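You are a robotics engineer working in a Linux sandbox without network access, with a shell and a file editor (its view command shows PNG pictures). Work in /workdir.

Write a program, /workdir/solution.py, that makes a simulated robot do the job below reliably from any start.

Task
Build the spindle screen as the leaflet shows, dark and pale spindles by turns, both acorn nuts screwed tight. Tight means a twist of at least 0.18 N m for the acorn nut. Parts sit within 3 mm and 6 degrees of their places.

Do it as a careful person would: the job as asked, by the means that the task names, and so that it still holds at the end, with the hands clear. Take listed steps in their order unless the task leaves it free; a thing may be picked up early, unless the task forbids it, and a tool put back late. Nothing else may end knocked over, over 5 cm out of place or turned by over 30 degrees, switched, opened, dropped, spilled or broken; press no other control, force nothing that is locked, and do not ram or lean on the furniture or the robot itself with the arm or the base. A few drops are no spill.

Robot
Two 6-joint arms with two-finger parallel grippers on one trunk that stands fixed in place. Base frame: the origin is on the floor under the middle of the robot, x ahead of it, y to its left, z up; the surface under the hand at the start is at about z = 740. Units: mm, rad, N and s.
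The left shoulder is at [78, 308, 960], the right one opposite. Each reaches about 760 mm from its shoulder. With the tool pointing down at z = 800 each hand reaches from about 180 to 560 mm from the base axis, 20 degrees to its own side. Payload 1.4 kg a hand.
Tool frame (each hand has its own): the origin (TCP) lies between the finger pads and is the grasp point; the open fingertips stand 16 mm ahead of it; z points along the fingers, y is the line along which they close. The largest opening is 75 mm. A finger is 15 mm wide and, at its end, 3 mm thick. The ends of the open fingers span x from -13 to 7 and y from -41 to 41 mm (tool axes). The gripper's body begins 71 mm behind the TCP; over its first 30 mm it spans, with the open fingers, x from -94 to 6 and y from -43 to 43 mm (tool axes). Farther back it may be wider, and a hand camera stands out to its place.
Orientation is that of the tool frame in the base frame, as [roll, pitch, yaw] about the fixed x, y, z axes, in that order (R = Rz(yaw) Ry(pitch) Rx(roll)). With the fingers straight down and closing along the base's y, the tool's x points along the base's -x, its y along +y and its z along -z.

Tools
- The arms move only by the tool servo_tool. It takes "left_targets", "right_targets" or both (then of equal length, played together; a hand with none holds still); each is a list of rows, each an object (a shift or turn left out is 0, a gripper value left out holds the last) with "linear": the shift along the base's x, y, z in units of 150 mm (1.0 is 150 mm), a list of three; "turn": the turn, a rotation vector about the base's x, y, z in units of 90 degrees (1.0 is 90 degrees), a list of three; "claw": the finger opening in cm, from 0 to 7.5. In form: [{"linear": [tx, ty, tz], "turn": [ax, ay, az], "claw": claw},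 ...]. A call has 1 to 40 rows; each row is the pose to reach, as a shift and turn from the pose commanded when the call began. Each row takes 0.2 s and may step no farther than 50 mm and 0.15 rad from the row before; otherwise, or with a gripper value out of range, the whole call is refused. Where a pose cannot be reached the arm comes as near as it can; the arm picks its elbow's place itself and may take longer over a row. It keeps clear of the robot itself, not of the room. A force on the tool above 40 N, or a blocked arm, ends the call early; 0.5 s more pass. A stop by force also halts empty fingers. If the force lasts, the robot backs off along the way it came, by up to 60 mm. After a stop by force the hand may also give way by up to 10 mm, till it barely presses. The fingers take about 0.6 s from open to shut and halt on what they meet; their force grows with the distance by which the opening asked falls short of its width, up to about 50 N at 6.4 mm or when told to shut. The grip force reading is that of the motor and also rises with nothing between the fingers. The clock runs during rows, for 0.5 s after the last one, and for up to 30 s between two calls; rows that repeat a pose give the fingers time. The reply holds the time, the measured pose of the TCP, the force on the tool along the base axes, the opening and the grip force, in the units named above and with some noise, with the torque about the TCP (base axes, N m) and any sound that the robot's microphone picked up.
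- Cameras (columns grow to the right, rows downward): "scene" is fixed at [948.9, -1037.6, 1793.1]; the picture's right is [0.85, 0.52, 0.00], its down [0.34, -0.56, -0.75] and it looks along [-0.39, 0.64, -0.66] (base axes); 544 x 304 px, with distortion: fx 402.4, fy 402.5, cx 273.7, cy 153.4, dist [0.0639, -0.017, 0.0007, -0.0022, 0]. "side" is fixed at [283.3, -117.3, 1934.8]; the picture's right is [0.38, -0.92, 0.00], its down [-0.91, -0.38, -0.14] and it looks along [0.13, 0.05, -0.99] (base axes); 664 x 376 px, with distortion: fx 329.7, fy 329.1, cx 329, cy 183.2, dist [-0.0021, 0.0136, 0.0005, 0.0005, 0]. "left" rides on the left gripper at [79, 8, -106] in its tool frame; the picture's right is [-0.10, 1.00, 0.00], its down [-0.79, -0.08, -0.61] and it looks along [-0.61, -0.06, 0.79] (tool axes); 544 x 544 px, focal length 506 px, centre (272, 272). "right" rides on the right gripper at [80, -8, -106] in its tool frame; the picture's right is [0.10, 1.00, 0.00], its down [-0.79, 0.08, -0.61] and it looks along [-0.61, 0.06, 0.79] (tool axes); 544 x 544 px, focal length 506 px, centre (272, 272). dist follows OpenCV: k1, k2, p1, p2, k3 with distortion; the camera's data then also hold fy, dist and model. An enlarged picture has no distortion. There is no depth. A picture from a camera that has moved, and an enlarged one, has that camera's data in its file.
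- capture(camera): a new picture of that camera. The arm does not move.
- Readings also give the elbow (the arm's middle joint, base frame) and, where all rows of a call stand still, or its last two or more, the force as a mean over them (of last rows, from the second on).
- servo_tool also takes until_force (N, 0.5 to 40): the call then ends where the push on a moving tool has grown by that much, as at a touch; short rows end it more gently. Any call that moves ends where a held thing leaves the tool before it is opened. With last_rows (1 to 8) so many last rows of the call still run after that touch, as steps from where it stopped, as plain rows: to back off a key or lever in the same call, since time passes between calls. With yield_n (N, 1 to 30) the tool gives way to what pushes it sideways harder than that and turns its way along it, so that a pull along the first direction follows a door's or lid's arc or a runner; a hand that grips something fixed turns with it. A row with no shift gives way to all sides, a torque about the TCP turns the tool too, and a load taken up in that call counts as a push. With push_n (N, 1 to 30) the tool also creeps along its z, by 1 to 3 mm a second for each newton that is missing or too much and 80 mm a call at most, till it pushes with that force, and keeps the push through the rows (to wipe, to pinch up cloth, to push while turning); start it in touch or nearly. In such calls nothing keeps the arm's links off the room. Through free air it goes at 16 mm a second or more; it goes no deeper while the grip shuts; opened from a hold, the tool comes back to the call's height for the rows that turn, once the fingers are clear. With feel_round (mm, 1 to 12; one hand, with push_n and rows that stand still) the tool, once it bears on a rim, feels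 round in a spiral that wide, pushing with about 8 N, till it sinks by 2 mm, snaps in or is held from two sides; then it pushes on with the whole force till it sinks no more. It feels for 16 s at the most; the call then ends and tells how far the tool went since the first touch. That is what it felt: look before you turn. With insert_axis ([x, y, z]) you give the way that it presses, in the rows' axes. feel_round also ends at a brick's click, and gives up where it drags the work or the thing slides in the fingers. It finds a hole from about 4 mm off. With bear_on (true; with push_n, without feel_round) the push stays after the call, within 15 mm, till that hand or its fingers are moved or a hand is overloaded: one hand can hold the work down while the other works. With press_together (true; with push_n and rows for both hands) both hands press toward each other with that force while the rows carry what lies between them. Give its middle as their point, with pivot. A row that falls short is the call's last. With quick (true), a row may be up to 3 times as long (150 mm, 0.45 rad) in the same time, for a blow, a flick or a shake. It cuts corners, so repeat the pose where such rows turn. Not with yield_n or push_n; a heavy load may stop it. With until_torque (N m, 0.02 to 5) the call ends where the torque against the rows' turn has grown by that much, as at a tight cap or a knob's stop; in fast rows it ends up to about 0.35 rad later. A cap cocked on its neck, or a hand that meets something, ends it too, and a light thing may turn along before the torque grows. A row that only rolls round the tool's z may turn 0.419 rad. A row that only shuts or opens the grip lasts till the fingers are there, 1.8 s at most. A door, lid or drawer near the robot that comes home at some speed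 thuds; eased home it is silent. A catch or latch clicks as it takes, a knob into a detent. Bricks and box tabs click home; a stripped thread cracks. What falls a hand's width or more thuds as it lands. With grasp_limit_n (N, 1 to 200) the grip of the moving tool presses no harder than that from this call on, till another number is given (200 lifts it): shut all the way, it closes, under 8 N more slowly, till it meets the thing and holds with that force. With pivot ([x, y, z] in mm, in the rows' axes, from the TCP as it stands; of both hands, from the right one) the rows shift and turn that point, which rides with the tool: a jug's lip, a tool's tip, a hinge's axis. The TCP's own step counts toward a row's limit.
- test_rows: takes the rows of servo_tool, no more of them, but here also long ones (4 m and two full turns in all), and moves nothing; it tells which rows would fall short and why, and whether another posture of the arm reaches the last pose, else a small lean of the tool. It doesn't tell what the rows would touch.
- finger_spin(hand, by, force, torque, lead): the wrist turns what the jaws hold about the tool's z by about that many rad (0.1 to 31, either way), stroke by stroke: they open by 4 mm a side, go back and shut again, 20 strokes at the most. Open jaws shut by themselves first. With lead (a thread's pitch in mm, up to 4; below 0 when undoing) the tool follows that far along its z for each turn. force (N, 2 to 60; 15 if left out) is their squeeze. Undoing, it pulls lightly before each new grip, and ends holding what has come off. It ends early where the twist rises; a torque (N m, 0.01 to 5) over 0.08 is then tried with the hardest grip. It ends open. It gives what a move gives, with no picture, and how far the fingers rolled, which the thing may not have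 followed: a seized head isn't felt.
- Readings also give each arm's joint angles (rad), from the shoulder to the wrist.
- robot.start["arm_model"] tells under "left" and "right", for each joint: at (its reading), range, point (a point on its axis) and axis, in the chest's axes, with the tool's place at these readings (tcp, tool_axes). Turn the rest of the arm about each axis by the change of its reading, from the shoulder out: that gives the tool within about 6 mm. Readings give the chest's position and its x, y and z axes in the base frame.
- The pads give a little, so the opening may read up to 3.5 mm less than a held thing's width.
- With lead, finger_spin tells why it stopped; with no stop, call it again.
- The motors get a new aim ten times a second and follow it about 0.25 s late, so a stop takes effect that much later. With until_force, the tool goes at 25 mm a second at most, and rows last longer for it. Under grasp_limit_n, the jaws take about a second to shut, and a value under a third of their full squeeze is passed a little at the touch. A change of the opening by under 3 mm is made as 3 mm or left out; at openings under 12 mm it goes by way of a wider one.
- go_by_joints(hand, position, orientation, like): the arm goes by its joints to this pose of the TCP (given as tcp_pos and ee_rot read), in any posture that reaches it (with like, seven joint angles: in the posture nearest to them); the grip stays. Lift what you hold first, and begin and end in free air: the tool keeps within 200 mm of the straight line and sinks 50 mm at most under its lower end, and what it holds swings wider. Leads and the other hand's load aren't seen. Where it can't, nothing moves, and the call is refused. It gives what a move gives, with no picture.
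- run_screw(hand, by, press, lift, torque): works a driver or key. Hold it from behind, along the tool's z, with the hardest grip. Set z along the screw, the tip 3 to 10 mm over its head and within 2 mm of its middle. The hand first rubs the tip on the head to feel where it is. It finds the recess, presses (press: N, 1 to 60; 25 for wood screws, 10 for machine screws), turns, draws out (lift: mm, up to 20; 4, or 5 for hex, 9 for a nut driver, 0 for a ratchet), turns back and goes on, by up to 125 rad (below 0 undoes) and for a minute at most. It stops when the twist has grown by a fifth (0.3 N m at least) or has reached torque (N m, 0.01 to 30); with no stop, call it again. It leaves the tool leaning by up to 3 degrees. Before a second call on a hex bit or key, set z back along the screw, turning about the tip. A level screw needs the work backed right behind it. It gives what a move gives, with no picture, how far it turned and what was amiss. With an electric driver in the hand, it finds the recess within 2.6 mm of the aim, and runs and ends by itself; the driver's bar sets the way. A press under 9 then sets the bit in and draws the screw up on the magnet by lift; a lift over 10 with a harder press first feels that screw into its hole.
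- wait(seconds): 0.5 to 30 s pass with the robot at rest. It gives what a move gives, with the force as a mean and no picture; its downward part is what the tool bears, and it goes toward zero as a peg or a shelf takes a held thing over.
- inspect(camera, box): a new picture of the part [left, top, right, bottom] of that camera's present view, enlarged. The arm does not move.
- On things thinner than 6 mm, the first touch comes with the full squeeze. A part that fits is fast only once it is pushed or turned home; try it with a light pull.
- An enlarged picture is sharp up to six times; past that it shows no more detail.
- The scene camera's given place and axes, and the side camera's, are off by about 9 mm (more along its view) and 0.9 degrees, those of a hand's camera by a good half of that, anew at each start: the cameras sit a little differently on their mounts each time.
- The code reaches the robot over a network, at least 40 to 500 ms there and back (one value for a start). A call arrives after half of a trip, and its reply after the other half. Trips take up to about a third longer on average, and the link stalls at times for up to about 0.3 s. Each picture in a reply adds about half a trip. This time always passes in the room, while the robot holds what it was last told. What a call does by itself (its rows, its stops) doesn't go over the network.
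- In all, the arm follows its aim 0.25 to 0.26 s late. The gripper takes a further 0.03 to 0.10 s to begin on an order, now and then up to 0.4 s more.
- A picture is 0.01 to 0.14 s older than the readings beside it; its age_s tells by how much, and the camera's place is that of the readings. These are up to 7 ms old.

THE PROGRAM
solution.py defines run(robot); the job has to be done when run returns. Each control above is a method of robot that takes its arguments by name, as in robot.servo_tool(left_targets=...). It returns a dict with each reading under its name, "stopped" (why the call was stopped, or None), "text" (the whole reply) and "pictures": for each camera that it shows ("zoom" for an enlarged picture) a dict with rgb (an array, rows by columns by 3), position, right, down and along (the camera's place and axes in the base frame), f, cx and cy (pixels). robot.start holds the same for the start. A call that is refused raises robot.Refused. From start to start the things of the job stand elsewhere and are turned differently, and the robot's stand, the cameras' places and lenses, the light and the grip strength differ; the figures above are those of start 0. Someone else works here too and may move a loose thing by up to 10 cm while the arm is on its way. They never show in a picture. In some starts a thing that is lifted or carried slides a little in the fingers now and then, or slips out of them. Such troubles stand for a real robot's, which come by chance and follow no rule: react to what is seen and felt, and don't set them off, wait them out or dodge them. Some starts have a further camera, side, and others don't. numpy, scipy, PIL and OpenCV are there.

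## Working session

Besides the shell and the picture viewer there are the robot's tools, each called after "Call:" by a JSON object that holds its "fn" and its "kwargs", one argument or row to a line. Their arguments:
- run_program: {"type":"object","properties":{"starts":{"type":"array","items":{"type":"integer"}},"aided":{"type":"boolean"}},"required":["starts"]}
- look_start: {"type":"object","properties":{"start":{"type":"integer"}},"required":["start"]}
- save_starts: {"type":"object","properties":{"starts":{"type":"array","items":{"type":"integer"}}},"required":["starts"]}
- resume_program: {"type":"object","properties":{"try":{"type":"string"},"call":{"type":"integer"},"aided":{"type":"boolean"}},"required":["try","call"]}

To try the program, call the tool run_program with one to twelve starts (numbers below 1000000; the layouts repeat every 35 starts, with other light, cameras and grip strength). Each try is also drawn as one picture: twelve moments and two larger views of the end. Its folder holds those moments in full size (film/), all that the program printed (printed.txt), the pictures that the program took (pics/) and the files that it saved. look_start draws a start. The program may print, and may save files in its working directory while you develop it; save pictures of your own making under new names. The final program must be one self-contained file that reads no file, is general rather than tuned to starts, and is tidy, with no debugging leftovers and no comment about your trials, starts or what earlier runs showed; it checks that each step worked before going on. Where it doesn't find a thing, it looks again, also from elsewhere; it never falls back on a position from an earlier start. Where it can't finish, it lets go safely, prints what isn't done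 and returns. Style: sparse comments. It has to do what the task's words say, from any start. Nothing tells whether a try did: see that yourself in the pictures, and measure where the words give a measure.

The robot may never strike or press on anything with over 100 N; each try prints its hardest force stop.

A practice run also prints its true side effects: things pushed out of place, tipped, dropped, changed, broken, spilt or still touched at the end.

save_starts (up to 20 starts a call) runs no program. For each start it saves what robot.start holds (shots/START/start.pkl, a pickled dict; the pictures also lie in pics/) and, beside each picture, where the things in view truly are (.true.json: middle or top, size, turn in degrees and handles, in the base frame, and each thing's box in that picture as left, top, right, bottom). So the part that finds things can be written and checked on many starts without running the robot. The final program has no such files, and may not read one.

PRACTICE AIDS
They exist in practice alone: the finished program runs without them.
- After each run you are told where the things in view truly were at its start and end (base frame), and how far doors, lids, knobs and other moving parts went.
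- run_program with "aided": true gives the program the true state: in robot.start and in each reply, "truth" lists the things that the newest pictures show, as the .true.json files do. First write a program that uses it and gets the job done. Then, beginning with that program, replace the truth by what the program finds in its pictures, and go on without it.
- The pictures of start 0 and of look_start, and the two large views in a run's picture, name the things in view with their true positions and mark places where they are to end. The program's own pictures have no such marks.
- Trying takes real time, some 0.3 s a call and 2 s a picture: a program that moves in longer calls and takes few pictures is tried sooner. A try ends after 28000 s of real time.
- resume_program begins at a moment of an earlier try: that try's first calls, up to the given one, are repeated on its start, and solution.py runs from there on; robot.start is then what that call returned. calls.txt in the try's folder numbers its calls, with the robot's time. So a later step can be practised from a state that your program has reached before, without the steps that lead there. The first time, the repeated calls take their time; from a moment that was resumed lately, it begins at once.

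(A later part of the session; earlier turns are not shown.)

```bash
cd /workdir; cat dev/src/4_world.py; cat dev/src/5_motion.py
```

```text
class World(Vision):
    """The kit's parts, and how pictures find and follow them."""

    STANDING = spread(40, 0.05, 0.03, 10)
    SEATED = spread(0.25, 0.3, 1.0, 0)
    failures = 0

    def __init__(self, start):
        belief = Belief()
        arms = [Arm(belief, name, start) for name in ("left", "right")]
        self.cameras = {name: Frame(belief, None, camera_pose(picture), spread(8, 14, 0.8, 0.8))
                        for name, picture in start["pictures"].items() if name in ("scene", "side")}
        self.plinth, self.pierced, self.inlaid = make_plinth(belief), make_rail(belief, False), make_rail(belief, True)
        self.racks = {shade: make_rack(belief, shade) for shade in SPINDLE_HALF}
        self.nuts = [make_nut(belief) for _ in range(2)]
        self.loose = [self.plinth, self.pierced, self.inlaid, *self.racks.values(), *self.nuts]
        self.spindles = []
        for (shade, rack), (x, y) in itertools.product(self.racks.items(), SLOTS):
            self.spindles.append(make_spindle(belief, shade))
            self.spindles[-1].put(rack, pose((x, y, PIN)), self.SEATED)
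        super().__init__(belief, arms, self.loose + self.spindles)
        self.bare = np.zeros(Grid.SHAPE, bool)

    def riders(self, body):
        return [other for other in self.bodies if other.parent is body and other.known]

    def family(self, body):
        return [body] + [kin for rider in self.riders(body) for kin in self.family(rider)]

    def pooled(self, match, body):
        """The match of a body together with all that stands on it, and how many points that rests on."""
        rows = np.array([match[kin] for kin in self.family(body) if kin in match] + [(0, 1e-6)])
        return np.average(rows[:, 0], weights=np.minimum(rows[:, 1], 60)), rows[:, 1].sum()

    def calibrate_camera(self, arm, view):
        """Places a hand's camera by the fingers that it sees."""
        hulls = [Hull((FINGER + (0, arm.opening / 2, 0)) * (1, side, 1), FINGER_EDGES) for side in (1, -1)]
        fingers = Body(self.belief, "fingers", hulls)
        fingers.put(arm, pose(), np.zeros(6))
        saved = self.belief.save()
        if self.fit(view, [fingers], screened=False)[0].get(fingers, (0,))[0] < 0.75:
            self.belief.restore(saved)
            return False
        return True

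    def unsettle(self, body, shift, turn):
        """A held part may slide between the pads and swivel about their middle, but hardly move across them."""
        x, y, z, middle = inv(body.T)[:3].T
        swivel = turn * DEG * np.r_[np.cross(middle, y), y]
        ways = np.array([np.r_[shift * x, 0, 0, 0], np.r_[shift * z, 0, 0, 0], swivel])
        self.belief.P[np.ix_(body.slots, body.slots)] += ways.T @ ways

    def study(self, view):
        """Updates the belief from a picture. Gives, for each body in view, whether it was there."""
        belief = self.belief
        for body in self.bodies:
            if body.present():
                body.loosen(spread(0.05, 0, 0, 0.02) if body.parent is None else
                            spread(0.15, 0.15, 0.2, 0.1) if body.parent in self.arms else spread(0.02, 0.02, 0.1, 0))
        saved = belief.save()
        match, surprise = self.fit(view, self.bodies)
        poor = [body for body, (merit, _) in match.items() if merit < self.least_match(body)]
        if not poor and surprise < 45:
            return dict.fromkeys(match, True)
        belief.restore(saved)
        if surprise >= 45:
            for body in match:
                body.loosen(spread(3, 0, 0, 0.7) if body.parent is None else
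                            spread(0.7, 0.7, 1, 0.5) if body.parent in self.arms else spread(0.2, 1, 1.5, 0))
                if body.parent in self.arms:
                    self.unsettle(body, 1.5, 2)
            if view.camera.parent is not None:
                view.camera.parent.loosen(2 * Arm.WANDER)
        gone = [body for body in self.loose + self.spindles if body.parent is None and body.known
                and self.pooled(match, body)[0] < self.least_match(body) and self.pooled(match, body)[1] > 1]
        rest = [body for body in match if body not in poor and body.root() not in gone]
        there = dict.fromkeys(match, False)
        there.update(self.verdicts(self.fit(view, rest)[0]))
        for body in gone:
            if self.pooled(match, body)[1] >= 12:
                there.update(self.refit(view, body, spread(4, 0, 0, 1.2)) or self.find(view, body, body.T))
        for body in poor:
            if body.parent is None:
                there[body] |= body not in gone
            elif not there[body] and (body.root() not in gone or there.get(body.root())):
                sd = spread(1.5, 1.5, 2.5, 1.5) if body.parent in self.arms else spread(0.3, 3, 2, 0)
                there.update(self.refit(view, body, sd))
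        for rack in self.racks.values():
            seen = [there[spindle] for spindle in self.riders(rack) if spindle in there]
            if there.get(rack) and len(seen) > 2 and np.mean(seen) < 0.5:
                there.update(self.find(view, rack, rack.T))
        return there

    def may_have_fallen(self, body):
        return body.parent is None and (body.dropped if is_rail(body) else self.failures > 0 and body in self.nuts)

    def least_match(self, body):
        """A nut on its side still looks much like an upright one."""
        return self.GOOD + 0.15 * (body in self.nuts and self.may_have_fallen(body))

    def verdicts(self, match):
        return {body: merit >= self.GOOD for body, (merit, _) in match.items()}

    def refit(self, view, body, sd):
        saved = self.belief.save()
        body.loosen(sd)
        if body.parent in self.arms:
            self.unsettle(body, 5, 8)
        match = self.fit(view, self.family(body))[0]
        if self.pooled(match, body)[0] >= self.GOOD + 0.15:
            return {**self.verdicts(match), body: True}
        self.belief.restore(saved)
        return {}

    def table_top(self, colours=None):
        """The table's outline, as far as it has been seen."""
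        bare = np.uint8(self.bare if colours is None else self.bare | colours["table"])
        broad = cv2.morphologyEx(bare, cv2.MORPH_OPEN, np.ones((15, 15)))
        _, labels, stats, _ = cv2.connectedComponentsWithStats(broad)
        area = np.r_[0, stats[1:, cv2.CC_STAT_AREA]]
        cells = np.argwhere((area > 0.15 * area.max())[labels])
        return Grid.fill(np.zeros(Grid.SHAPE, np.uint8), cells) > 0 if len(cells) else bare > 0

    def find(self, view, body, near=None):
        """Looks for a loose body, anywhere or around its last place. Gives what was then matched."""
        known, body.known = body.known, False
        colours = self.colours(view)
        merit, T, sd = self.search(view, colours, body, self.table_top(colours), near)
        body.known = known
        # With nothing else to mistake it for, a poorer likeness will do.
        unmistakable = near is not None or body is self.inlaid or sum(not other.known for other in self.loose) == 1
        if merit <= (0.43 if unmistakable else 0.6) or sd[0] >= 15:
            return {}
        if is_rail(body) and not body.dropped and self.rail_at(view, colours, T) is not body:
            return {}
        if body in self.racks.values() and near is None and all(len(self.riders(r)) == 7 for r in self.racks.values()):
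            body = self.racks[self.shade_at(view, colours, T)]
        return {} if body.known and near is None else self.lay(view, body, T, sd)

    def lay(self, view, body, T, sd):
        """Tries the ways in which a body may rest at this place, and keeps the best that fits."""
        saved, best = self.belief.save(), (self.GOOD + (0.16 if body is self.pierced else 0.08), None, {})
        former = yaw_of(body.T)
        places = [T, T @ flat(0, 0, np.pi, 0)] if body in self.racks.values() or self.riders(body) else [T]
        if self.may_have_fallen(body) and (is_rail(body) or view.name not in self.cameras):
            yaws = np.arange(0, 360, 180 if is_rail(body) else 30) * DEG
            places += [T @ flat(0, 0, yaw, 0) @ body.on_side for yaw in yaws]
        for place in places:
            self.belief.restore(saved)
            body.put(None, place, self.STANDING)
            B = body.level()[[0, 1, 5]] @ np.linalg.solve(body.own_twists(), body.twists() - view.camera.twists())
            match = self.fit(view, self.family(body), self.belief.posterior(B.T / sd ** 2 @ B))[0]
            if body in match and match[body][0] >= self.GOOD and not self.overlaps(body):
                worth = 0.5 * match[body][0] + 0.5 * np.mean([m for m, _ in match.values()])
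                worth += -0.06 if body.fallen() else 0.03 * np.cos(yaw_of(body.T) - former)
                if body is self.inlaid and body.dropped:
                    worth += self.inlay_match(view) - 0.85
                if worth > best[0]:
                    best = worth, self.belief.save(), self.verdicts(match)
        self.belief.restore(best[1] or saved)
        return best[2]

    def overlaps(self, nut):
        """A rack's corner can pass for a nut, but no nut stands where a rack does."""
        return nut in self.nuts and any(rack.solids[0].distance(apply(inv(rack.world()), nut.at(0, 0, 14))) < 6
                                        for rack in self.racks.values() if rack.known)

    def inlay_match(self, view):
        """The share of the inlaid rail's visible surface that shows inlay and wood where they should be."""
        rail, colours = self.inlaid, self.colours(view)
        faces = [(y, 23, 0, 1) for y in (-6, 0, 6)] + [(y, -1, 0, -1) for y in (-7, 0, 7)]
        faces += [(side * y, z, side, 0) for side in (1, -1) for y, z in ((18, 17), (14, 4), (14, 9))]
        x, y, z, ny, nz = np.array([(x, *face) for x in range(-135, 136, 5) for face in faces], float).T
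        X = apply(rail.world(), np.c_[x, y, z])
        facing = (np.c_[0 * x, ny, nz] @ rail.world()[:3, :3].T * unit(view.eye() - X)).sum(1)
        cells = self.shadow(view, X)
        weight = np.maximum(facing, 0) * ~self.hidden(view, X, [rail]) * Grid.read(sum(colours.values()) > 0, cells)
        return np.average(Grid.read(colours["red"], cells) == (nz < 1), weights=weight + 1e-9)

    def rail_at(self, view, colours, T):
        """The pierced rail shows bare wood along the middle of its top."""
        X = self.shadow(view, apply(T, [(x, y, RAIL_HEIGHT) for x in range(-135, 136, 5) for y in (-3, 0, 3)]))
        seen = Grid.read(sum(colours.values()) > 0, X)
        if seen.mean() < 0.15:
            return None
        return self.pierced if Grid.read(colours["red"], X)[seen].mean() > 0.5 else self.inlaid

    def shade_at(self, view, colours, T):
        """A rack with dark spindles shows patches of dark brown."""
        cells = Grid.cover([apply(T, corners((-95, -47, 0), (95, 47, 0)))])
        level = view.tints(Grid.points(self.LEVEL))[2]
        dark = colours["red"] & (level < 0.6 * np.median(level[cells & colours["yellow"]]))
        return "dark" if dark[cells].mean() > 0.05 else "pale"

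    def explore(self, view):
        """Studies a picture, and searches all of it for the parts that are still missing."""
        there = self.study(view)
        for body in self.loose + list(self.racks.values()):
            if not body.known:
                there.update(self.find(view, body))
        self.bare |= self.colours(view)["table"]
        return there
# ---------------------------------------------------------------- moving and looking

def gaps(poses, balls, parts, cloud, walls):
    """For each pose, the least gap from its balls and solid parts to a cloud of balls and to solid walls."""
    distance, nearest = cKDTree(cloud[:, :3]).query(balls[..., :3], 3)
    gap = (np.min([(distance - cloud[nearest, 3]).min(-1)] + [wall.distance(balls[..., :3]) for wall in walls], 0)
           - balls[..., 3]).min(1)
    for T, solid in parts:
        X = apply(poses @ T, solid.points)
        gap = np.min([gap] + [wall.distance(X).min(1) for wall in walls], 0)
        lo, hi = X.min(1), X.max(1)
        near = cloud[((cloud[:, :3] > lo.min(0) - 80) & (cloud[:, :3] < hi.max(0) + 80)).all(1)]
        pad = near[:, 3:] + 30
        k, j = np.nonzero(((near[:, :3] + pad > lo[:, None]) & (near[:, :3] - pad < hi[:, None])).all(2))
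        if len(k):
            back = inv(poses @ T)[k]
            local = np.einsum("nab,nb->na", back[:, :3, :3], near[j, :3]) + back[:, :3, 3]
            np.minimum.at(gap, k, solid.distance(local) - near[j, 3])
    return gap


class Motion(World):
    """Moves that keep clear of what the world holds, and pictures that keep it up to date."""

    def __init__(self, robot):
        super().__init__(robot.start)
        self.robot, self.dead_ends = robot, []
        self.sizes = {name: np.array(picture["rgb"].shape[1::-1]) for name, picture in robot.start["pictures"].items()}
        self.wide = {name: View(name, robot.start["pictures"][name], camera) for name, camera in self.cameras.items()}

    def other(self, arm):
        return self.arms[arm is self.arms[0]]

    def call(self, control, **arguments):
        reply = getattr(self.robot, control)(**arguments)
        for arm in self.arms:
            arm.update(reply)
        return reply

    def send(self, commands, claw=None, **options):
        """Plays commanded poses, one a row. Gives whether they all ran."""
        count = max(len(poses) for poses in commands.values())
        for first in range(0, count, 24):
            rows, last = {}, {}
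            for arm, poses in commands.items():
                poses = [arm.within_limits(poses[min(k, len(poses) - 1)]) for k in range(first, min(first + 24, count))]
                changes = [difference(arm.command, T) for T in poses]
                rows[arm.name + "_targets"] = [{"linear": list(c[:3] / 150), "turn": list(c[3:] / (np.pi / 2)),
                                                **({} if claw is None else {"claw": claw / 10})} for c in changes]
                last[arm] = poses[-1]
            reply = self.call("servo_tool", **rows, **options)
            halted = bool(reply["stopped"]) or "short by" in reply["text"]
            for arm in commands:
                arm.command = arm.reading if halted else last[arm]
            self.check_holds()
            if halted:
                return False
        return True

    def check_holds(self):
        for arm in self.arms:
            if arm.held and arm.opening < 4:
                body, arm.held = arm.held, None
                self.forget(body)
                body.dropped = True
                self.claw([arm], 40)
                raise Trouble(f"the {body.name} slipped out of the fingers")

    def forget(self, body):
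        body.place(None, body.world(), np.zeros(6))
        body.known = False

    def follow(self, paths, claw=None, step=22.0, free=True, **options):
        """Takes tools through true poses, in step. In free air, notes how far they rest from their commands."""
        commands = {arm: [arm.command] for arm in paths}
        for stage in zip(*paths.values()):
            goals = {arm: shifted(arm.reading_for(T), arm.lag) for arm, T in zip(paths, stage)}
            count = int(max(way(commands[arm][-1], T) for arm, T in goals.items()) / step) + 1
            for arm, T in goals.items():
                commands[arm] += between(commands[arm][-1], T, count)
        done = self.send({arm: poses[claw is None:] + poses[-1:] for arm, poses in commands.items()}, claw, **options)
        for arm in paths if done and free else ():
            arm.lag = difference(arm.reading, arm.command)
        return done

    def nudge(self, arm, shift, step=8.0, **options):
        poses = line(arm.command, pose(shift) @ arm.command, step)
        return self.send({arm: poses + poses[-1:]}, **options)

    def claw(self, arms, opening, **options):
        self.send({arm: [arm.command] * 2 for arm in arms}, opening, **options)

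    def steer(self, goals, point=(0, 0, 0), turn=(0, 0, 0), drop=False, **options):
        """Takes up part of the way to true poses; with friction in the joints, all of it would overshoot."""
        commands = {}
        for arm, goal in goals.items():
            T = arm.world()
            lever = T[:3, :3] @ point
            shift = (apply(goal, point) - apply(T, point)) * (0.6, 0.6, 1 if drop else 0.7)
            spin = difference(T, goal)[3:] * turn
            poses = line(arm.command, shifted(arm.command, np.r_[shift - np.cross(spin, lever), spin]), 9)
            commands[arm] = poses + poses[-1:]
        return self.send(commands, **options)

    def settle(self, arm, goal, within=1.2, tries=5):
        for _ in range(tries):
            off = difference(arm.world(), goal)
            askew = norm(off[3:]) > 1.2 * DEG
            if norm(off[:3]) < within and not askew or not self.steer({arm: goal}, turn=0.6 * askew):
                break
        return norm(difference(arm.world(), goal)[:3])

    def obstacles(self, arm, ignore=(), alone=False):
        clouds = [body.cloud() + (0, 0, 0, 10 * isinstance(body.parent, Arm)) for body in self.bodies
                  if body.present() and body.parent is not arm and body not in ignore]
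        for body, height in [(self.plinth, ROD_TOP)] + [(rack, 90) for rack in self.racks.values()]:
            if not body.known:
                anywhere = itertools.product(range(330, 700, 30), range(-570, 571, 30))
                clouds.append(np.array([(x, y, TABLE + height - 25, 25) for x, y in anywhere]))
        if not alone:
            clouds.append(self.other(arm).cloud() + (0, 0, 0, 8))
        return np.vstack(clouds + [TRUNK.cloud])

    def room(self, arm, poses, cloud, opening=None, load=None, floor=0.0):
        """For each tool pose, the least gap to anything and how far inside the arm's reach it lies."""
        poses = np.asarray(poses)
        reach, links = arm.reach(poses)
        hand = [(pose(), solid) for solid in (arm.fingers if opening is None else fingers_at(opening)) + [PALM]]
        carried = [(load.T, solid) for solid in load.solids] if load else []
        gap = gaps(poses, np.concatenate([links[:, 3:], arm.hand_balls(poses)], 1), hand + carried, cloud,
                   TRUNK.solids + [Box((-2000, -2000, 0), (2000, 2000, TABLE + floor))])
        # The robot keeps clear of its own body by its readings.
        near = poses[:, 0, 3] < 370
        if near.any():
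            read = arm.reading_for(poses[near])
            gap[near] = np.minimum(gap[near], gaps(read, arm.hand_balls(read), hand, GUARD.cloud, GUARD.solids))
        # Poses like one that the arm has failed to get to are a last resort.
        for T in (T for owner, T in self.dead_ends if owner is arm):
            radius = min(60, norm(arm.world()[:3, 3] - T[:3, 3]) - 2)
            like = (norm(poses[:, :3, 3] - T[:3, 3], axis=1) < radius) & ((poses * T)[:, :3, :3].sum((1, 2)) > 2.85)
            gap[like] = np.minimum(gap[like], 1.7)
        return np.minimum(gap, 25), reach

    def route(self, arm, goal, wanted=14.0):
        """A clear path: straight out from the start, through joint space, straight in to the goal."""
        start, cloud = arm.world(), self.obstacles(arm)
        (first, last), (start_reach, goal_reach) = self.room(arm, [start, goal], cloud, load=arm.held)
        least_reach = min(3, start_reach - 1, goal_reach - 1)

        def clear(path):
            if not path:
                return True
            gap, reach = self.room(arm, path, cloud, load=arm.held)
            p = np.array(path)[:, :3, 3]
            need = np.minimum(first + 0.12 * norm(p - start[:3, 3], axis=1),
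                              last + 0.12 * norm(p - goal[:3, 3], axis=1))
            return (gap >= np.minimum(wanted, need - 2)).all() and (reach >= least_reach).all()

        def doors(T):
            ends = [raised(T, 25), backed(T, 45), raised(T, 60), backed(raised(T, 25), 70), raised(T, 110),
                    backed(T, 130)]
            paths = [line(T, end, 12) for end in ends]
            for k in range(8 if wanted < 10 else 0):
                aside = pose(rot(k * 45 * DEG * UP) @ (40, 0, 10)) @ T
                paths.append(line(T, aside, 12) + line(aside, raised(aside, 100), 12))
            return [[T]] + [[T] + path for path in paths if clear(path)]

        exits, entries = doors(start), doors(goal)
        pairs = sorted(itertools.product(exits, entries), key=lambda pair: len(pair[0]) + len(pair[1]))
        for k in range(len(pairs) + 150):
            out, back = pairs[k] if k < len(pairs) else pairs[self.random.integers(len(pairs))]
            postures = [arm.posture(out[-1]), arm.posture(back[-1])]
            if k >= len(pairs):
                via = np.average(postures, 0, self.random.uniform(0.1, 1, 2))
                via += self.random.normal((0, -0.2, -0.15, 0.1, 0, 0), (0.3, 0.25, 0.25, 0.3, 0.2, 0.3))
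                postures.insert(1, np.clip(via, LOWEST + 0.1, HIGHEST - 0.1))
            middle = [T for a, b in zip(postures, postures[1:]) for T in arm.sweep(a, b)]
            if clear(middle[::3]) and clear(middle):
                return out[1:] + out[1:][-1:] + middle + back[:0:-1] + back[:1]
        return None

    def try_travel(self, arm, goal, opening=None):
        """Goes to a pose, if there is a way. The fingers narrow before the way, and widen after it."""
        if opening is not None and opening < arm.opening - 3:
            self.claw([arm], opening)
        path = self.route(arm, goal)
        if path is None and not self.is_parked(self.other(arm)) and not self.other(arm).held:
            self.park(self.other(arm))
            path = self.route(arm, goal)
        path = path or self.route(arm, goal, 7.0)
        if path is None:
            note("NO WAY", arm.name, goal[:3, 3])
            self.dead_ends.append((arm, goal))
            return False
        arm.trail = arm.trail[-5:] + [[arm.world()] + path]
        self.go_along(arm, path)
        if opening is not None and opening > arm.opening + 3:
            self.claw([arm], opening)
        return True

    def travel(self, arm, goal, opening=None):
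        if not self.try_travel(arm, goal, opening):
            raise Trouble(f"there is no clear way for the {arm.name} arm")

    def go_along(self, arm, path):
        """Follows a path, and backs off along it if stopped."""
        passed = [arm.world()] + path
        if not self.follow({arm: path}):
            k = np.argmin([way(arm.world(), T) for T in passed])
            note("STOPPED", arm.name, k, len(path), arm.world()[:3, 3], np.degrees(arm.posture(arm.world())))
            self.dead_ends.append((arm, passed[min(k + 2, len(path))]))
            self.follow({arm: passed[max(k - 6, 0):k + 1][::-1]})
            raise Trouble(f"the {arm.name} arm was stopped on its way")

    @staticmethod
    def rest_pose(arm):
        return tool_pose((200, arm.side * 560, 1000), arm.side * 1.1, 0.2)

    def is_parked(self, arm):
        return norm(difference(arm.world(), self.rest_pose(arm))[:3]) < 60

    def park(self, arm):
        for _ in range(7):
            if self.is_parked(arm):
                return
            if not arm.held and arm.squeeze > 10 and arm.opening > 4:
                self.claw([arm], min(arm.opening + 18, 75))
            rest = self.rest_pose(arm)
            path = self.route(arm, rest) or self.route(arm, rest, 5.0) or self.way_back(arm)
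            if path is None:
                break
            self.go_along(arm, path)
        raise Trouble(f"the {arm.name} arm can't get clear")

    def way_back(self, arm):
        """The arm's last way in reverse, if that is still free."""
        if arm.trail:
            path = line(arm.world(), arm.trail[-1][-1]) + arm.trail[-1][-2::-1]
            gap = self.room(arm, [arm.world()] + path, self.obstacles(arm), load=arm.held)[0]
            note("WAY BACK", arm.name, gap[0], gap.min())
            if gap.min() > min(gap[0], 0) - 2:
                arm.trail.pop()
                return path
        return None

    def stand_clear(self):
        """Parks the empty hands; one may have to go before the other can."""
        empty = [arm for arm in self.arms if not arm.held]
        for arm in empty:
            with suppress(Trouble):
                self.park(arm)
        for arm in empty:
            self.park(arm)

    def snap(self, arm):
        picture = self.robot.capture(camera=arm.name)["pictures"][arm.name]
        arm.read(camera_pose(picture) @ inv(arm.mount))
        return View(arm.name, picture, arm.camera)

    def zoom(self, name, points):
        u = self.wide[name].project(np.array(points, float))[0]
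        lo, hi = np.clip(u.min(0), 0, self.sizes[name] - 20), np.clip(u.max(0), 20, self.sizes[name])
        picture = self.robot.inspect(camera=name, box=[int(v) for v in (*lo, *hi)])["pictures"]["zoom"]
        return View(name, picture, self.cameras[name])

    def look(self, arm):
        view = self.snap(arm)
        if not arm.calibrated and arm.opening > 70:
            arm.calibrated = self.calibrate_camera(arm, view)
        return self.study(view) if all(body.known for body in self.bodies) else self.explore(view)

    def viewpoint(self, arm, point, distance, turn=0.0, slope=50.0, alone=False):
        """A tool pose whose camera sees the point, from about that far, that way round and that steeply."""
        ray = np.array([-np.sin(30 * DEG), 0, np.cos(30 * DEG)])
        poses, costs = [], []
        for far, swing, lean in itertools.product((1, 1.2, 1.45, 1.8, 2.3), range(-100, 101, 20), range(-20, 51, 10)):
            T = tool_pose((0, 0, 0), arm.bearing(point) + swing * DEG, lean * DEG)
            T[:3, 3] = point - T[:3, :3] @ (far * distance * ray + arm.mount[:3, 3])
            poses.append(T)
            costs.append(3 * np.log(far) + abs(swing - turn) / 40 + abs(60 - lean - slope) / 25)
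        poses, costs = np.array(poses), np.array(costs)
        k = arm.reach(poses)[0] > 12
        k &= ~TRUNK.platform.hides(apply(poses, arm.mount[None, :3, 3])[:, 0], point - (20, 0, 0))
        gap = self.room(arm, poses[k], self.obstacles(arm, alone=alone), 75, arm.held)[0] if k.any() else [0]
        return poses[k][np.argmin(costs[k] + 100 * (gap < 22))] if max(gap) >= 22 else None

    def look_at(self, arm, point, distance=260.0, turn=0.0, slope=50.0):
        for _ in range(0 if arm.held else 3):
            T = self.viewpoint(arm, point, distance, turn, slope, alone=not self.other(arm).held)
            if T is None:
                break
            if self.room(arm, [T], self.obstacles(arm), 75)[0][0] < 20:
                self.park(self.other(arm))
            if self.try_travel(arm, T, 75):
                return self.look(arm)
        return {}
```

```bash
cd /workdir; sed -n 1,470p dev/src/6_job.py
```

```text
# ---------------------------------------------------------------- taking and placing

class Grips:
    """The ways to hold one kind of part: tool poses in its frame, with a cost for each."""

    def __init__(self, width, turns, ways, point=np.zeros(3)):
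        self.width, self.opening = width, width + 16
        self.turns = np.array([flat(0, 0, 2 * np.pi * k / turns, 0) for k in range(turns)])
        poses = np.array([tool_pose(at, 0, lean * DEG) @ pose(-point) for at, lean, _ in ways])
        self.poses = self.turns @ poses[:, None]
        self.costs = np.array([[cost] for _, _, cost in ways])


RAIL_WAYS = [((x, 0, 21), lean, abs(x) / 20 + abs(lean - 10) / 25)
             for x in range(-63, 64, 21) for lean in range(-20, 41, 10)]
SPINDLE_GRIPS = Grips(15, 24, [((0, 0, z), lean, abs(lean - 25) / 30 + (z - 44) / 15)
                               for z in (44, 58) for lean in range(-30, 61, 10)])
ROD_GRIPS = Grips(10, 24, [((0, 0, z), lean, abs(lean - 40) / 15 + (z - 130) / 40)
                           for z in (130, 145, 160, 175) for lean in range(10, 61, 10)])
GRIPS = {"dark spindle": SPINDLE_GRIPS, "pale spindle": SPINDLE_GRIPS,
         "nut": Grips(27, 24, [((0, 0, 15 + min(abs(lean), 40) / 25), lean, abs(lean - 10) / 20)
                               for lean in range(-120, 121, 10)], PAD_MIDDLE),
         "pierced rail": Grips(26, 2, RAIL_WAYS), "inlaid rail": Grips(34, 2, RAIL_WAYS)}


def ends(body):
    """The points by which a part meets its seat."""
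    return np.array([(x, 0, 0) for x in ((-ROD_X, ROD_X) if is_rail(body) else (0,))], float)


class Handling(Motion):
    """Takes parts up, and sets them down or into their seats."""

    def worth(self, arm, poses, opening, ignore=(), rises=(0, 25), sight=None):
        """How freely the hand can work at these poses; not at all below zero."""
        shape, poses = poses.shape[:-2], poses.reshape(-1, 4, 4)
        worth = np.min([arm.reach(raised(poses, rise))[0] for rise in rises], 0) / 3
        cloud = self.obstacles(arm, ignore, alone=True)
        for rise in rises:
            k = worth > 0
            if k.any():
                gap = self.room(arm, raised(poses[k], rise), cloud, opening, floor=-3)[0]
                worth[k] = np.minimum(worth[k], 2 * gap - 3)
        worth = np.minimum(worth, 10) * (1 - 0.07 * np.abs(arm.posture(poses)[:, 5]))
        if sight is not None:
            eyes = apply(raised(poses, 30), arm.mount[None, :3, 3])[:, 0]
            worth *= np.where(TRUNK.platform.hides(eyes, sight - (12, 0, 0)), 0.05, 1)
        return (worth * self.random.uniform(1 - 0.3 * min(self.failures, 2), 1, len(worth))).reshape(shape)

    def plan(self, bodies, site, rises=(0, 25), enough=0.0):
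        """The arm, part and tool pose that best bring one of these parts to the site, if any can."""
        grips, best, choice = GRIPS[bodies[0].name], -99, None
        for arm in self.arms:
            there = self.worth(arm, site @ grips.poses, grips.opening, bodies[:1] * (len(bodies) == 1), rises).max(1)
            useful = np.flatnonzero(there > 0)
            for body in bodies if len(useful) and not arm.held else ():
                sources = body.world() @ grips.poses[useful]
                lifts = rises if body.parent is self.plinth else (0, 25)
                here = self.worth(arm, sources, grips.opening, [body], lifts, body.at(0, 0, 15))
                least = np.minimum(here, there[useful, None])
                merit = np.where(least > enough, least + 0.1 * (here + there[useful, None]) - grips.costs[useful], -99)
                if merit.max() > best:
                    best, choice = merit.max(), (arm, body, sources.reshape(-1, 4, 4)[merit.argmax()])
        note("plan", bodies[0], best, choice and (choice[0].name, (inv(choice[1].world()) @ choice[2])[:3, 2:].T.ravel().round(2).tolist()))
        return choice

    def target(self, arm, site, rises=(0, 25)):
        """The best tool pose that has the held part at the site."""
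        grips = GRIPS[arm.held.name]
        poses = site @ grips.turns @ inv(arm.held.T)
        worth = self.worth(arm, poses, grips.opening, rises=rises)
        return poses[worth.argmax()] if worth.max() > -3 else None

    def door(self, arm, T, ignore, opening):
        """A pose from which the hand can slide straight to T."""
        doors = [backed(raised(T, 15), 35), raised(T, 45), backed(T, 45), T @ pose((35, 0, -25)), raised(T, 25),
                 backed(T, 25), pose((20, 0, 30)) @ T]
        cloud, merits = self.obstacles(arm, ignore, alone=True), []
        fingers = [(pose(), solid) for solid in fingers_at(opening)]
        for k, door in enumerate(doors):
            path = [T] + line(T, door, 5)
            gap, reach = self.room(arm, path[1:], cloud, opening, floor=-3)
            merits.append(min(gap.min(), reach.min() / 2, 8) + 0.1 * min(gap[-1], 14) - 0.3 * k)
            for body in ignore:
                gap = gaps(np.array(path), arm.hand_balls(np.array(path)), fingers, body.cloud(), [])
                merits[-1] -= 3 * max(min(gap[0], 7) - gap.min() - 1, 0)
        return doors[np.argmax(merits)]

    def make_way(self, arm, stance):
        cloud = self.other(arm).cloud() + (0, 0, 0, 50)
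        if self.room(arm, [stance, raised(stance, 60)], cloud, floor=-99)[0].min() < 20:
            self.park(self.other(arm))

    def close_in(self, arm, body, stance, opening, ignore):
        """Brings the fingers to a pose on a part, looking twice on the way."""
        known_at, door = body.world(), self.door(arm, stance, ignore, opening)
        self.travel(arm, door, opening)
        for share in (0.6, 1):
            there = self.look(arm)
            change = body.world() @ inv(known_at)
            goal = change @ stance
            if not is_rail(body) and not body.fallen():
                goal[:3, :3] = stance[:3, :3]
            note("seen", there.get(body), body.doubt(arm, (0, 0, 20)), difference(stance, goal))
            if way(stance, goal) > 15 or tilt_of(change) > 30 * DEG:
                raise Trouble(f"the {body.name} has been moved")
            if not there.get(body, self.failures > 0) and self.failures < 3:
                raise Trouble(f"the {body.name} is not where it was", body)
            if not self.follow({arm: [shifted(goal, (1 - share) * difference(stance, door))]}, step=10):
                self.dead_ends.append((arm, stance))
                raise Trouble(f"the hand was stopped at the {body.name}", body)
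        off = self.settle(arm, goal)
        note("settled", off, difference(arm.world(), goal))
        if off > 5:
            raise Trouble(f"the hand does not get to the {body.name}", body)

    def take(self, arm, body, stance):
        grips, root = GRIPS[body.name], body.root()
        self.make_way(arm, stance)
        self.close_in(arm, body, stance, grips.opening, [body])
        self.claw([arm], 0, grasp_limit_n=200)
        note("opening", arm.opening, arm.force)
        if abs(arm.opening - grips.width) > 4.5:
            self.claw([arm], grips.opening)
            body.dropped = True
            raise Trouble(f"the fingers missed the {body.name}", body)
        arm.held, body.dropped = body, False
        body.attach(arm)
        self.centre_in_fingers(body)
        if root is not body:
            self.jostle(root)
        self.look(arm)
        if is_rail(body) and root is self.plinth:
            return self.unthread(arm)
        start = arm.world()
        for rise in (6, 13, 24):
            self.steer({arm: raised(start, rise)}, body.T[:3, 3], drop=True)
        note("lifted", difference(start, arm.world()), arm.force, arm.opening)

    def end_heights(self, arm):
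        """Looks how a held rail has swivelled in the fingers. Gives its ends' heights over the table."""
        self.unsettle(arm.held, 0.3, 2)
        for hand in (arm, self.other(arm)):
            self.look(hand)
        note("   ends", apply(arm.held.world(), ends(arm.held))[:, 2] - TABLE, arm.force)
        return apply(arm.held.world(), ends(arm.held))[:, 2] - TABLE

    def unthread(self, arm):
        """Lifts a rail off the rods, and keeps it level: askew, it jams and takes the plinth along."""
        rail, idle, slant = arm.held, arm.force[2], np.inf
        site = flat(*rail.at()[:2], yaw_of(rail.world()))
        for _ in range(20):
            heights = self.end_heights(arm)
            if heights.min() > ROD_TOP + 10:
                return
            jammed = arm.force[2] - idle < -10 or np.ptp(heights) > max(slant + 3, 12)
            slant = np.ptp(heights)
            self.descend(arm, self.aim(arm, site, arm.world()), heights.mean() + (-8 if jammed else 13), level=True)
        self.let_go(arm, self.plinth, inv(self.plinth.world()) @ rail.world(), spread(1, 5, 2, 1))
        raise Trouble(f"the {rail.name} does not come off the rods", rail)

    @staticmethod
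    def jostle(body):
        body.root().loosen(spread(0.7, 0, 0, 0.25))

    def centre_in_fingers(self, body):
        """Shut fingers bring a part midway between their pads and square to them."""
        T = body.T
        if is_rail(body):
            R = rot(np.cross(T[:3, 1] * np.sign(T[1, 1]), (0, 1, 0)))
        else:
            R = rot(np.cross(T[:3, 2], T[:3, 2] * (1, 0, 1)))
        body.T = pose((R @ T[:3, 3]) * (1, 0, 1), R @ T[:3, :3])
        body.loosen(spread(0.4, 0.5, 0.7, 0.3) * (1 + 10 * norm(rotvec(R))))

    def aim(self, arm, site, tool):
        """The tool pose, near the given one, that has the held part at the site."""
        T = tool @ arm.held.T
        if is_rail(arm.held):
            R = site[:3, :3] @ rot(np.pi * UP * (site[:3, 0] @ T[:3, 0] < 0))
        else:
            axis = np.cross(T[:3, 2], site[:3, 2])
            R = rot(unit(axis) * np.arctan2(norm(axis), T[:3, 2] @ site[:3, 2])) @ T[:3, :3]
        return pose(site[:3, 3], R) @ inv(arm.held.T)

    def miss(self, arm, goal):
        """How far the held part's foot or ends are beside and above where the goal has them."""
        points = apply(arm.held.T, ends(arm.held))
        off = apply(arm.world(), points) - apply(goal, points)
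        return norm(off[:, :2], axis=1).max(), off[:, 2].mean()

    def descend(self, arm, goal, height, level=False):
        turn = 0.6 if level else 0.5 * is_rail(arm.held) * (np.abs(arm.held.world()[:3, 1]) + UP)
        self.steer({arm: raised(goal, height)}, arm.held.T[:3, 3], turn, drop=True)
        note("   down", height, *self.miss(arm, goal), arm.force)

    def let_go(self, arm, holder, place, sd):
        body, arm.held = arm.held, None
        body.put(holder, place, sd)
        self.claw([arm], GRIPS[body.name].opening)
        self.follow({arm: [self.door(arm, arm.world(), [body], arm.opening)]}, step=10)

    def set_down(self, arm, site, stance):
        body = arm.held
        self.make_way(arm, stance)
        self.travel(arm, raised(stance, 26))
        self.look(arm)
        goal = self.aim(arm, site, stance)
        for height in (18, 9):
            self.descend(arm, goal, height, level=True)
        idle = arm.force[2]
        for _ in range(8):
            if self.miss(arm, goal)[1] > -2 and arm.force[2] - idle < 5:
                self.nudge(arm, -3.5 * UP)
        note("set down", *self.miss(arm, goal), arm.force)
        rest = site if tilt_of(site) > 60 * DEG else flat(*body.at()[:2], yaw_of(body.world()))
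        self.let_go(arm, None, rest, spread(2, 0.05, 0.03, 0.7))
        if not self.look(arm).get(body):
            raise Trouble(f"the {body.name} is not where it was put", body)

    def watch(self, arm, holder, turns):
        """Looks at the held part and at what it goes into; the other hand looks, too, where the part hides that."""
        body, helper = arm.held, self.other(arm)
        before = body.T  # DEV
        looks = [self.look(arm)]
        for turn in turns if "spindle" not in body.name else ():
            end = max(apply(body.world(), ends(body)), key=lambda p: p[1] * helper.side)
            looks.append(self.look_at(helper, end - 15 * UP, 200, turn * helper.side, 25))
        note("in hand", difference(before, body.T), "doubt", body.doubt(holder, (ROD_X * is_rail(body), 0, 0)))
        if turns and not any(there.get(kin) for there in looks for kin in self.family(holder.root())):
            raise Trouble(f"the {holder.name} is not where it was", holder.root())
        if (turns or not is_rail(body)) and not any(there.get(body) for there in looks):
            raise Trouble(f"the {body.name} has moved in the fingers", body)

    def insert(self, arm, holder, seat, stance, mouth):
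        """Lowers the held part into its seat, which it enters at the height of the mouth. Gives the height left."""
        body, rail = arm.held, is_rail(arm.held)

        def goal():
            return self.aim(arm, holder.world() @ seat, stance)

        self.make_way(arm, stance)
        self.travel(arm, raised(goal(), mouth + 19))
        for attempt in range(5):
            self.watch(arm, holder, (-60, 10) if attempt == 0 else (-50 + 20 * attempt,))
            if way(arm.world(), raised(goal(), mouth + 19)) > 40:
                raise Trouble(f"the {holder.name} has been moved")
            for _ in range(2):
                if norm(difference(arm.world(), goal())[3:]) > 1.2 * DEG or self.miss(arm, goal())[0] > 4:
                    self.descend(arm, goal(), mouth + 19, level=True)
            self.descend(arm, goal(), mouth + 13)
            self.descend(arm, goal(), mouth + 8)
            self.watch(arm, holder, ())
            for above, allowed in zip((3.5, 3, 2.5), np.linspace(1.3, 2.0 if rail else 1.3, 3)):
                self.descend(arm, goal(), mouth + above)
                aside, height = self.miss(arm, goal())
                if aside < allowed or height < mouth + 1:
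                    break
            if aside < allowed:
                idle, inside = max(arm.force[2], 0), mouth - (7 if rail else 4.5 if mouth > 9 else 3)
                for _ in range(12):
                    if height > inside and arm.force[2] - idle < 4.5:
                        self.nudge(arm, np.r_[0, 0, -4 if height > mouth + 1 else -2.5])
                        height = self.miss(arm, goal())[1]
                        note("   push", *self.miss(arm, goal()), arm.force)
                # A rail that has missed one of the rods gives way by tilting.
                if height <= inside and not (rail and np.ptp(self.end_heights(arm)) > 8):
                    return self.lower_home(arm, goal(), height, idle)
                note("MISSED")
                self.jostle(holder)
                body.loosen([10 * rail, 0, 0, 0, 0, 0])
            self.descend(arm, goal(), mouth + 19)
        raise Trouble(f"the {body.name} does not go in")

    def lower_home(self, arm, goal, height, idle):
        """Lowers an entered part till it all but rests; where it catches on a ledge, shakes it from side to side."""
        shakes = 0
        for _ in range(45):
            caught = arm.force[2] - idle > 7
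            if height < 1.5 or caught and (height < 3 or shakes == 4):
                break
            if caught:
                shakes += 1
                ways = [rot(k * 45 * DEG * UP) @ (sign * (2.5 + 0.7 * shakes), 0, 1)
                        for k in (0, 2, 1, 3) for sign in (1, -1)]
                self.send({arm: [pose(shift) @ arm.command for shift in ways for _ in range(2)] + [arm.command] * 2})
                note("   SHAKE", *self.miss(arm, goal), arm.force)
            elif height > 34:
                self.descend(arm, goal, max(height - 12, 28))
            else:
                self.nudge(arm, -np.clip(height - 0.7, 1.5, 4) * UP)
                note("   home", *self.miss(arm, goal), arm.force)
            height = self.miss(arm, goal)[1]
        if arm.force[2] - idle > 4:
            self.nudge(arm, 3 * UP)
        note("   left", height)
        return height


# ---------------------------------------------------------------- making room

class Arranging(Handling):
    """Brings the plinth to where both hands can work on it, and the loose parts out of its way."""

    @staticmethod
    def footprint(body, poses):
        return Grid.cover(apply(T, body.points) for T in poses)

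    def free_table(self, bodies, keep_out=False):
        """For each cell, how far it is from these bodies and from the table's edge."""
        taken = Grid.cover(apply(body.world(), body.points) for body in bodies if body.present())
        return np.minimum(Grid.distance(taken | keep_out), Grid.distance(~self.table_top()) + 8)

    @staticmethod
    def gap_at(free, body, poses):
        x, y = body.points[:, :2].max(0)
        rim = [(a, b, 0) for a in np.linspace(-x, x, int(x / 8) + 2) for b in np.linspace(-y, y, int(y / 12) + 2)]
        return Grid.read(free, apply(np.array(poses), rim)).min(1)

    def stow(self, body, keep_out=False, toward=None):
        """Puts a rail or a nut down, upright, where it is out of the way and easy to take up."""
        if is_rail(body) and body.fallen():
            raise Trouble(f"the {body.name} lies on its side")
        for _ in range(4):
            ways = [pose()]
            if body in self.nuts and (body.fallen() or body.parent in self.arms):
                # Let go at a slant, a fallen nut rights itself. It may have to be swung round on its side first.
                ways += [pose(4.4 * UP, rot((0, 25 * DEG, 0))), body.on_side]
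            if not any(self.try_stow(body, way_up, keep_out, toward) for way_up in ways):
                break
            if not body.fallen():
                return
        raise Trouble(f"there is no place for the {body.name}")

    def try_stow(self, body, way_up, keep_out, toward):
        free = self.free_table([other for other in self.loose if other is not body and other.parent is None], keep_out)
        here, holder = body.world(), next((arm for arm in self.arms if arm.held is body), None)
        yaws = np.array([-135, -90, -45, 45, 90, 135] if tilt_of(way_up) else [0]) * DEG
        if is_rail(body):
            yaws = yaw_of(here) + wrap(np.arange(60, 121, 6) * DEG - yaw_of(here), np.pi)
        sites = np.array([flat(x, y, yaw) for x in range(240, 490, 8) for y in range(-460, 461, 20) for yaw in yaws])
        gap, (x, y) = self.gap_at(free, body, sites), sites[:, :2, 3].T
        wish = here[:2, 3] if toward is None else (here[:2, 3] + toward[:2, 3]) / 2
        cost = (np.hypot(x - wish[0], y - wish[1]) / 150 + np.maximum(270 - x, 0) / 30
                + np.maximum(36 - gap, 0) / 6 + 2 * (gap < 24) + 99 * (gap < 18))
        if is_rail(body):
            cost += np.abs(y) / 200 + 3 * np.abs(sites[:, 0, 0])
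        sites, cost = sites @ way_up, cost + self.random.uniform(0, 0.1, len(cost))
        for _ in range(20):
            k = cost.argmin()
            if cost[k] > 90:
                break
            cost += 3 * (np.hypot(x - x[k], y - y[k]) < 60)
            if not holder and (choice := self.plan([body], sites[k])):
                self.take(*choice)
                holder = choice[0]
            if holder and (stance := self.target(holder, sites[k])) is not None:
                note("STOW", body, sites[k][:2, 3], np.degrees(yaw_of(sites[k])), gap[k])
                self.set_down(holder, sites[k], stance)
                return True
        return False

    def clear_away(self, keep_out, spared=None):
        free = Grid.distance(keep_out)
        for body in sorted([self.pierced, self.inlaid, *self.nuts], key=lambda body: (is_rail(body), body.at()[0])):
            if body.parent is None and body is not spared and self.gap_at(free, body, [body.world()])[0] < 14:
                self.stow(body, keep_out)

    @staticmethod
    def hook(rail, out, depth, tilt, turn, lean):
        """A tool pose with the tips of the shut fingers this deep behind a rail, just clear of it."""
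        R = rot(np.cross(UP, out) * tilt) @ tool_pose((0, 0, 0), yaw_of(rail.world()) + turn, lean)[:3, :3]
        tips = np.vstack([finger.points for finger in SHUT_FINGERS[::2]]) @ R.T
        surface = np.vstack([np.linspace(a, b, 40) for a, b in itertools.combinations(tips, 2)])
        lowest, points = tips[:, 2].min(), rail.points @ rail.world()[:3, :3].T
        front = (surface[surface[:, 2] < lowest + depth] @ out).max()
        middle = tips[tips[:, 2] < lowest + depth].mean(0) @ rail.world()[:3, 0] * rail.world()[:3, 0]
        edge = rail.at() + points[:, 2].max() * UP + (points @ out).min() * out
        return pose(edge - (depth + lowest) * UP - middle - (front + 3) * out, R)

    def shove(self, rail, out, depth, tilts, stroke, site):
        """Hooks shut fingers behind a rail, and makes a stroke that is to leave it at the site."""
        swept = [rail.world(), site, pose(12 * out) @ site]
        self.clear_away(Grid.cover([np.vstack([apply(T, rail.points) for T in swept])]), rail)
        ways = np.array(list(itertools.product(tilts, range(0, 360, 15), (-15, 0, 15, 30)))) * DEG
        poses = np.array([self.hook(rail, out, depth, *angles) for angles in ways])
        costs = 4 * np.abs(ways[:, 0]) + 1.5 * np.abs(np.sin(ways[:, 1])) + 2 * np.abs(ways[:, 2])
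        merits = []
        for arm in self.arms:
            cloud = self.obstacles(arm, [rail], alone=True)
            gap, reach = np.minimum(self.room(arm, poses, cloud, 0, floor=-3),
                                    self.room(arm, pose(stroke) @ poses, cloud, 0, floor=-5))
            variety = self.random.uniform(0, self.failures, len(costs))
            merits.append(np.minimum(2 * np.minimum(gap, 6), reach / 3 - 2) - costs + variety)
        side, k = np.unravel_index(np.argmax(merits), np.shape(merits))
        arm = self.arms[side]
        note("SHOVE", arm.name, np.degrees(ways[k]), np.max(merits))
        self.make_way(arm, poses[k])
        self.close_in(arm, rail, poses[k], 0, [])
        self.follow({arm: line(arm.world(), pose(stroke) @ arm.world(), 5)}, free=False)
        note("   shoved", arm.force)
        rail.put(None, site, spread(5, 0.05, 0.03, 3))
        upright = rot(np.cross(out, UP) * max(ways[k, 0], 0)) @ poses[k][:3, :3]
        away = [pose(-6 * out) @ arm.world(), pose(15 * UP - 6 * out) @ arm.world(),
                pose(arm.world()[:3, 3] + 50 * UP + 25 * out * (ways[k, 0] > 0), upright)]
        self.follow({arm: away}, step=10)
        if not self.confirm(rail):
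            raise Trouble(f"the {rail.name} is not where it was pushed to", rail)
        note("   now", rail.at(), np.degrees(yaw_of(rail.T)), rail.fallen())

    def draw_out(self, rail):
        """Pulls a rail forward that lies too close to the robot's platform."""
        out = rail.world()[:3, 1] * np.sign(rail.world()[0, 1])
        pull = (240 - rail.at()[0]) * out
        self.shove(rail, out, 7, range(10, 61, 5), pull + 3 * out - 2 * UP, pose(pull) @ rail.world())

    def tip_up(self, rail):
        """Tips a rail from its side back onto its base, with a rising stroke against its upper edge."""
        ground = rail.ground()
        out, height = ground[:3, 1], apply(rail.world(), rail.points)[:, 2].max() - TABLE
        self.shove(rail, out, 0.4 * height, range(-20, 16, 5), 38 * out + 15 * UP, ground @ pose((0, 23, 0)))

    def strain(self, sites):
        """By how many mm these places of the plinth are too far for comfort."""
        sites, limits = np.array(sites), []
        for arm in self.arms:
            rods, holes = (norm(apply(sites, [(-x, 0, 0), (x, 0, 0)])[..., :2] - arm.foot[:2, 3], axis=2)
                           for x in (ROD_X, HOLES[-1]))
            limits += [rods.min(1) - 440, holes.max(1) - 625]
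        return np.max(limits + [sites[:, 0, 3] - 462, 200 * np.abs(sites[:, 0, 0]) - 70], 0)

    def rod_stance(self, arm, x, path):
        """A grip on a rod that serves all along the plinth's path."""
        grips = pose((x, 0, 0)) @ ROD_GRIPS.poses
        worth = self.worth(arm, path[0] @ grips, 32)
        for T in (path[len(path) // 2], path[-1]):
            k = worth > 0
            worth[k] = np.minimum(worth[k], self.worth(arm, T @ grips[k], 32, self.family(self.plinth)))
            if worth.max() <= 0:
                return None
        return grips.reshape(-1, 4, 4)[np.where(worth > 0, worth - ROD_GRIPS.costs, -99).argmax()]

    @staticmethod
    def arms_apart(path, holds):
        for T in path if len(holds) == 2 else ():
            a, b = (arm.link_balls(T @ grip) for arm, grip in holds.items())
            if (norm(a[:, None, :3] - b[:, :3], axis=2) - a[:, 3:] - b[:, 3]).min() < 75:
                return False
        return True

    def best_path(self, paths, costs, rods):
        """The cheapest of the plinth's paths that keeps off the racks and that the hands can follow."""
        fixed = self.free_table(self.racks.values())
        movable = [self.free_table([body]) for body in [self.pierced, self.inlaid, *self.nuts] if body.parent is None]
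        least = min(10, self.gap_at(fixed, self.plinth, paths[0][:1])[0] - 3)
        for k, path in enumerate(paths):
            gap = self.gap_at(fixed, self.plinth, path)
            costs[k] += (max(40 - gap[-1], 0) * 2 + 999 * (gap.min() < least)
                         + sum(12 * (self.gap_at(free, self.plinth, path[-1:])[0] < 28) for free in movable))
        for _ in range(10):
            k = np.argmin(costs)
            if costs[k] < 900:
                holds = {arm: self.rod_stance(arm, x, paths[k]) for arm, x in rods(k).items()}
                if all(grip is not None for grip in holds.values()) and self.arms_apart(paths[k], holds):
                    return paths[k], holds
                costs += 40 * np.array([way(path[-1], paths[k][-1]) < 50 for path in paths])
        return None

    def plan_carry(self):
        here = self.plinth.world()
```

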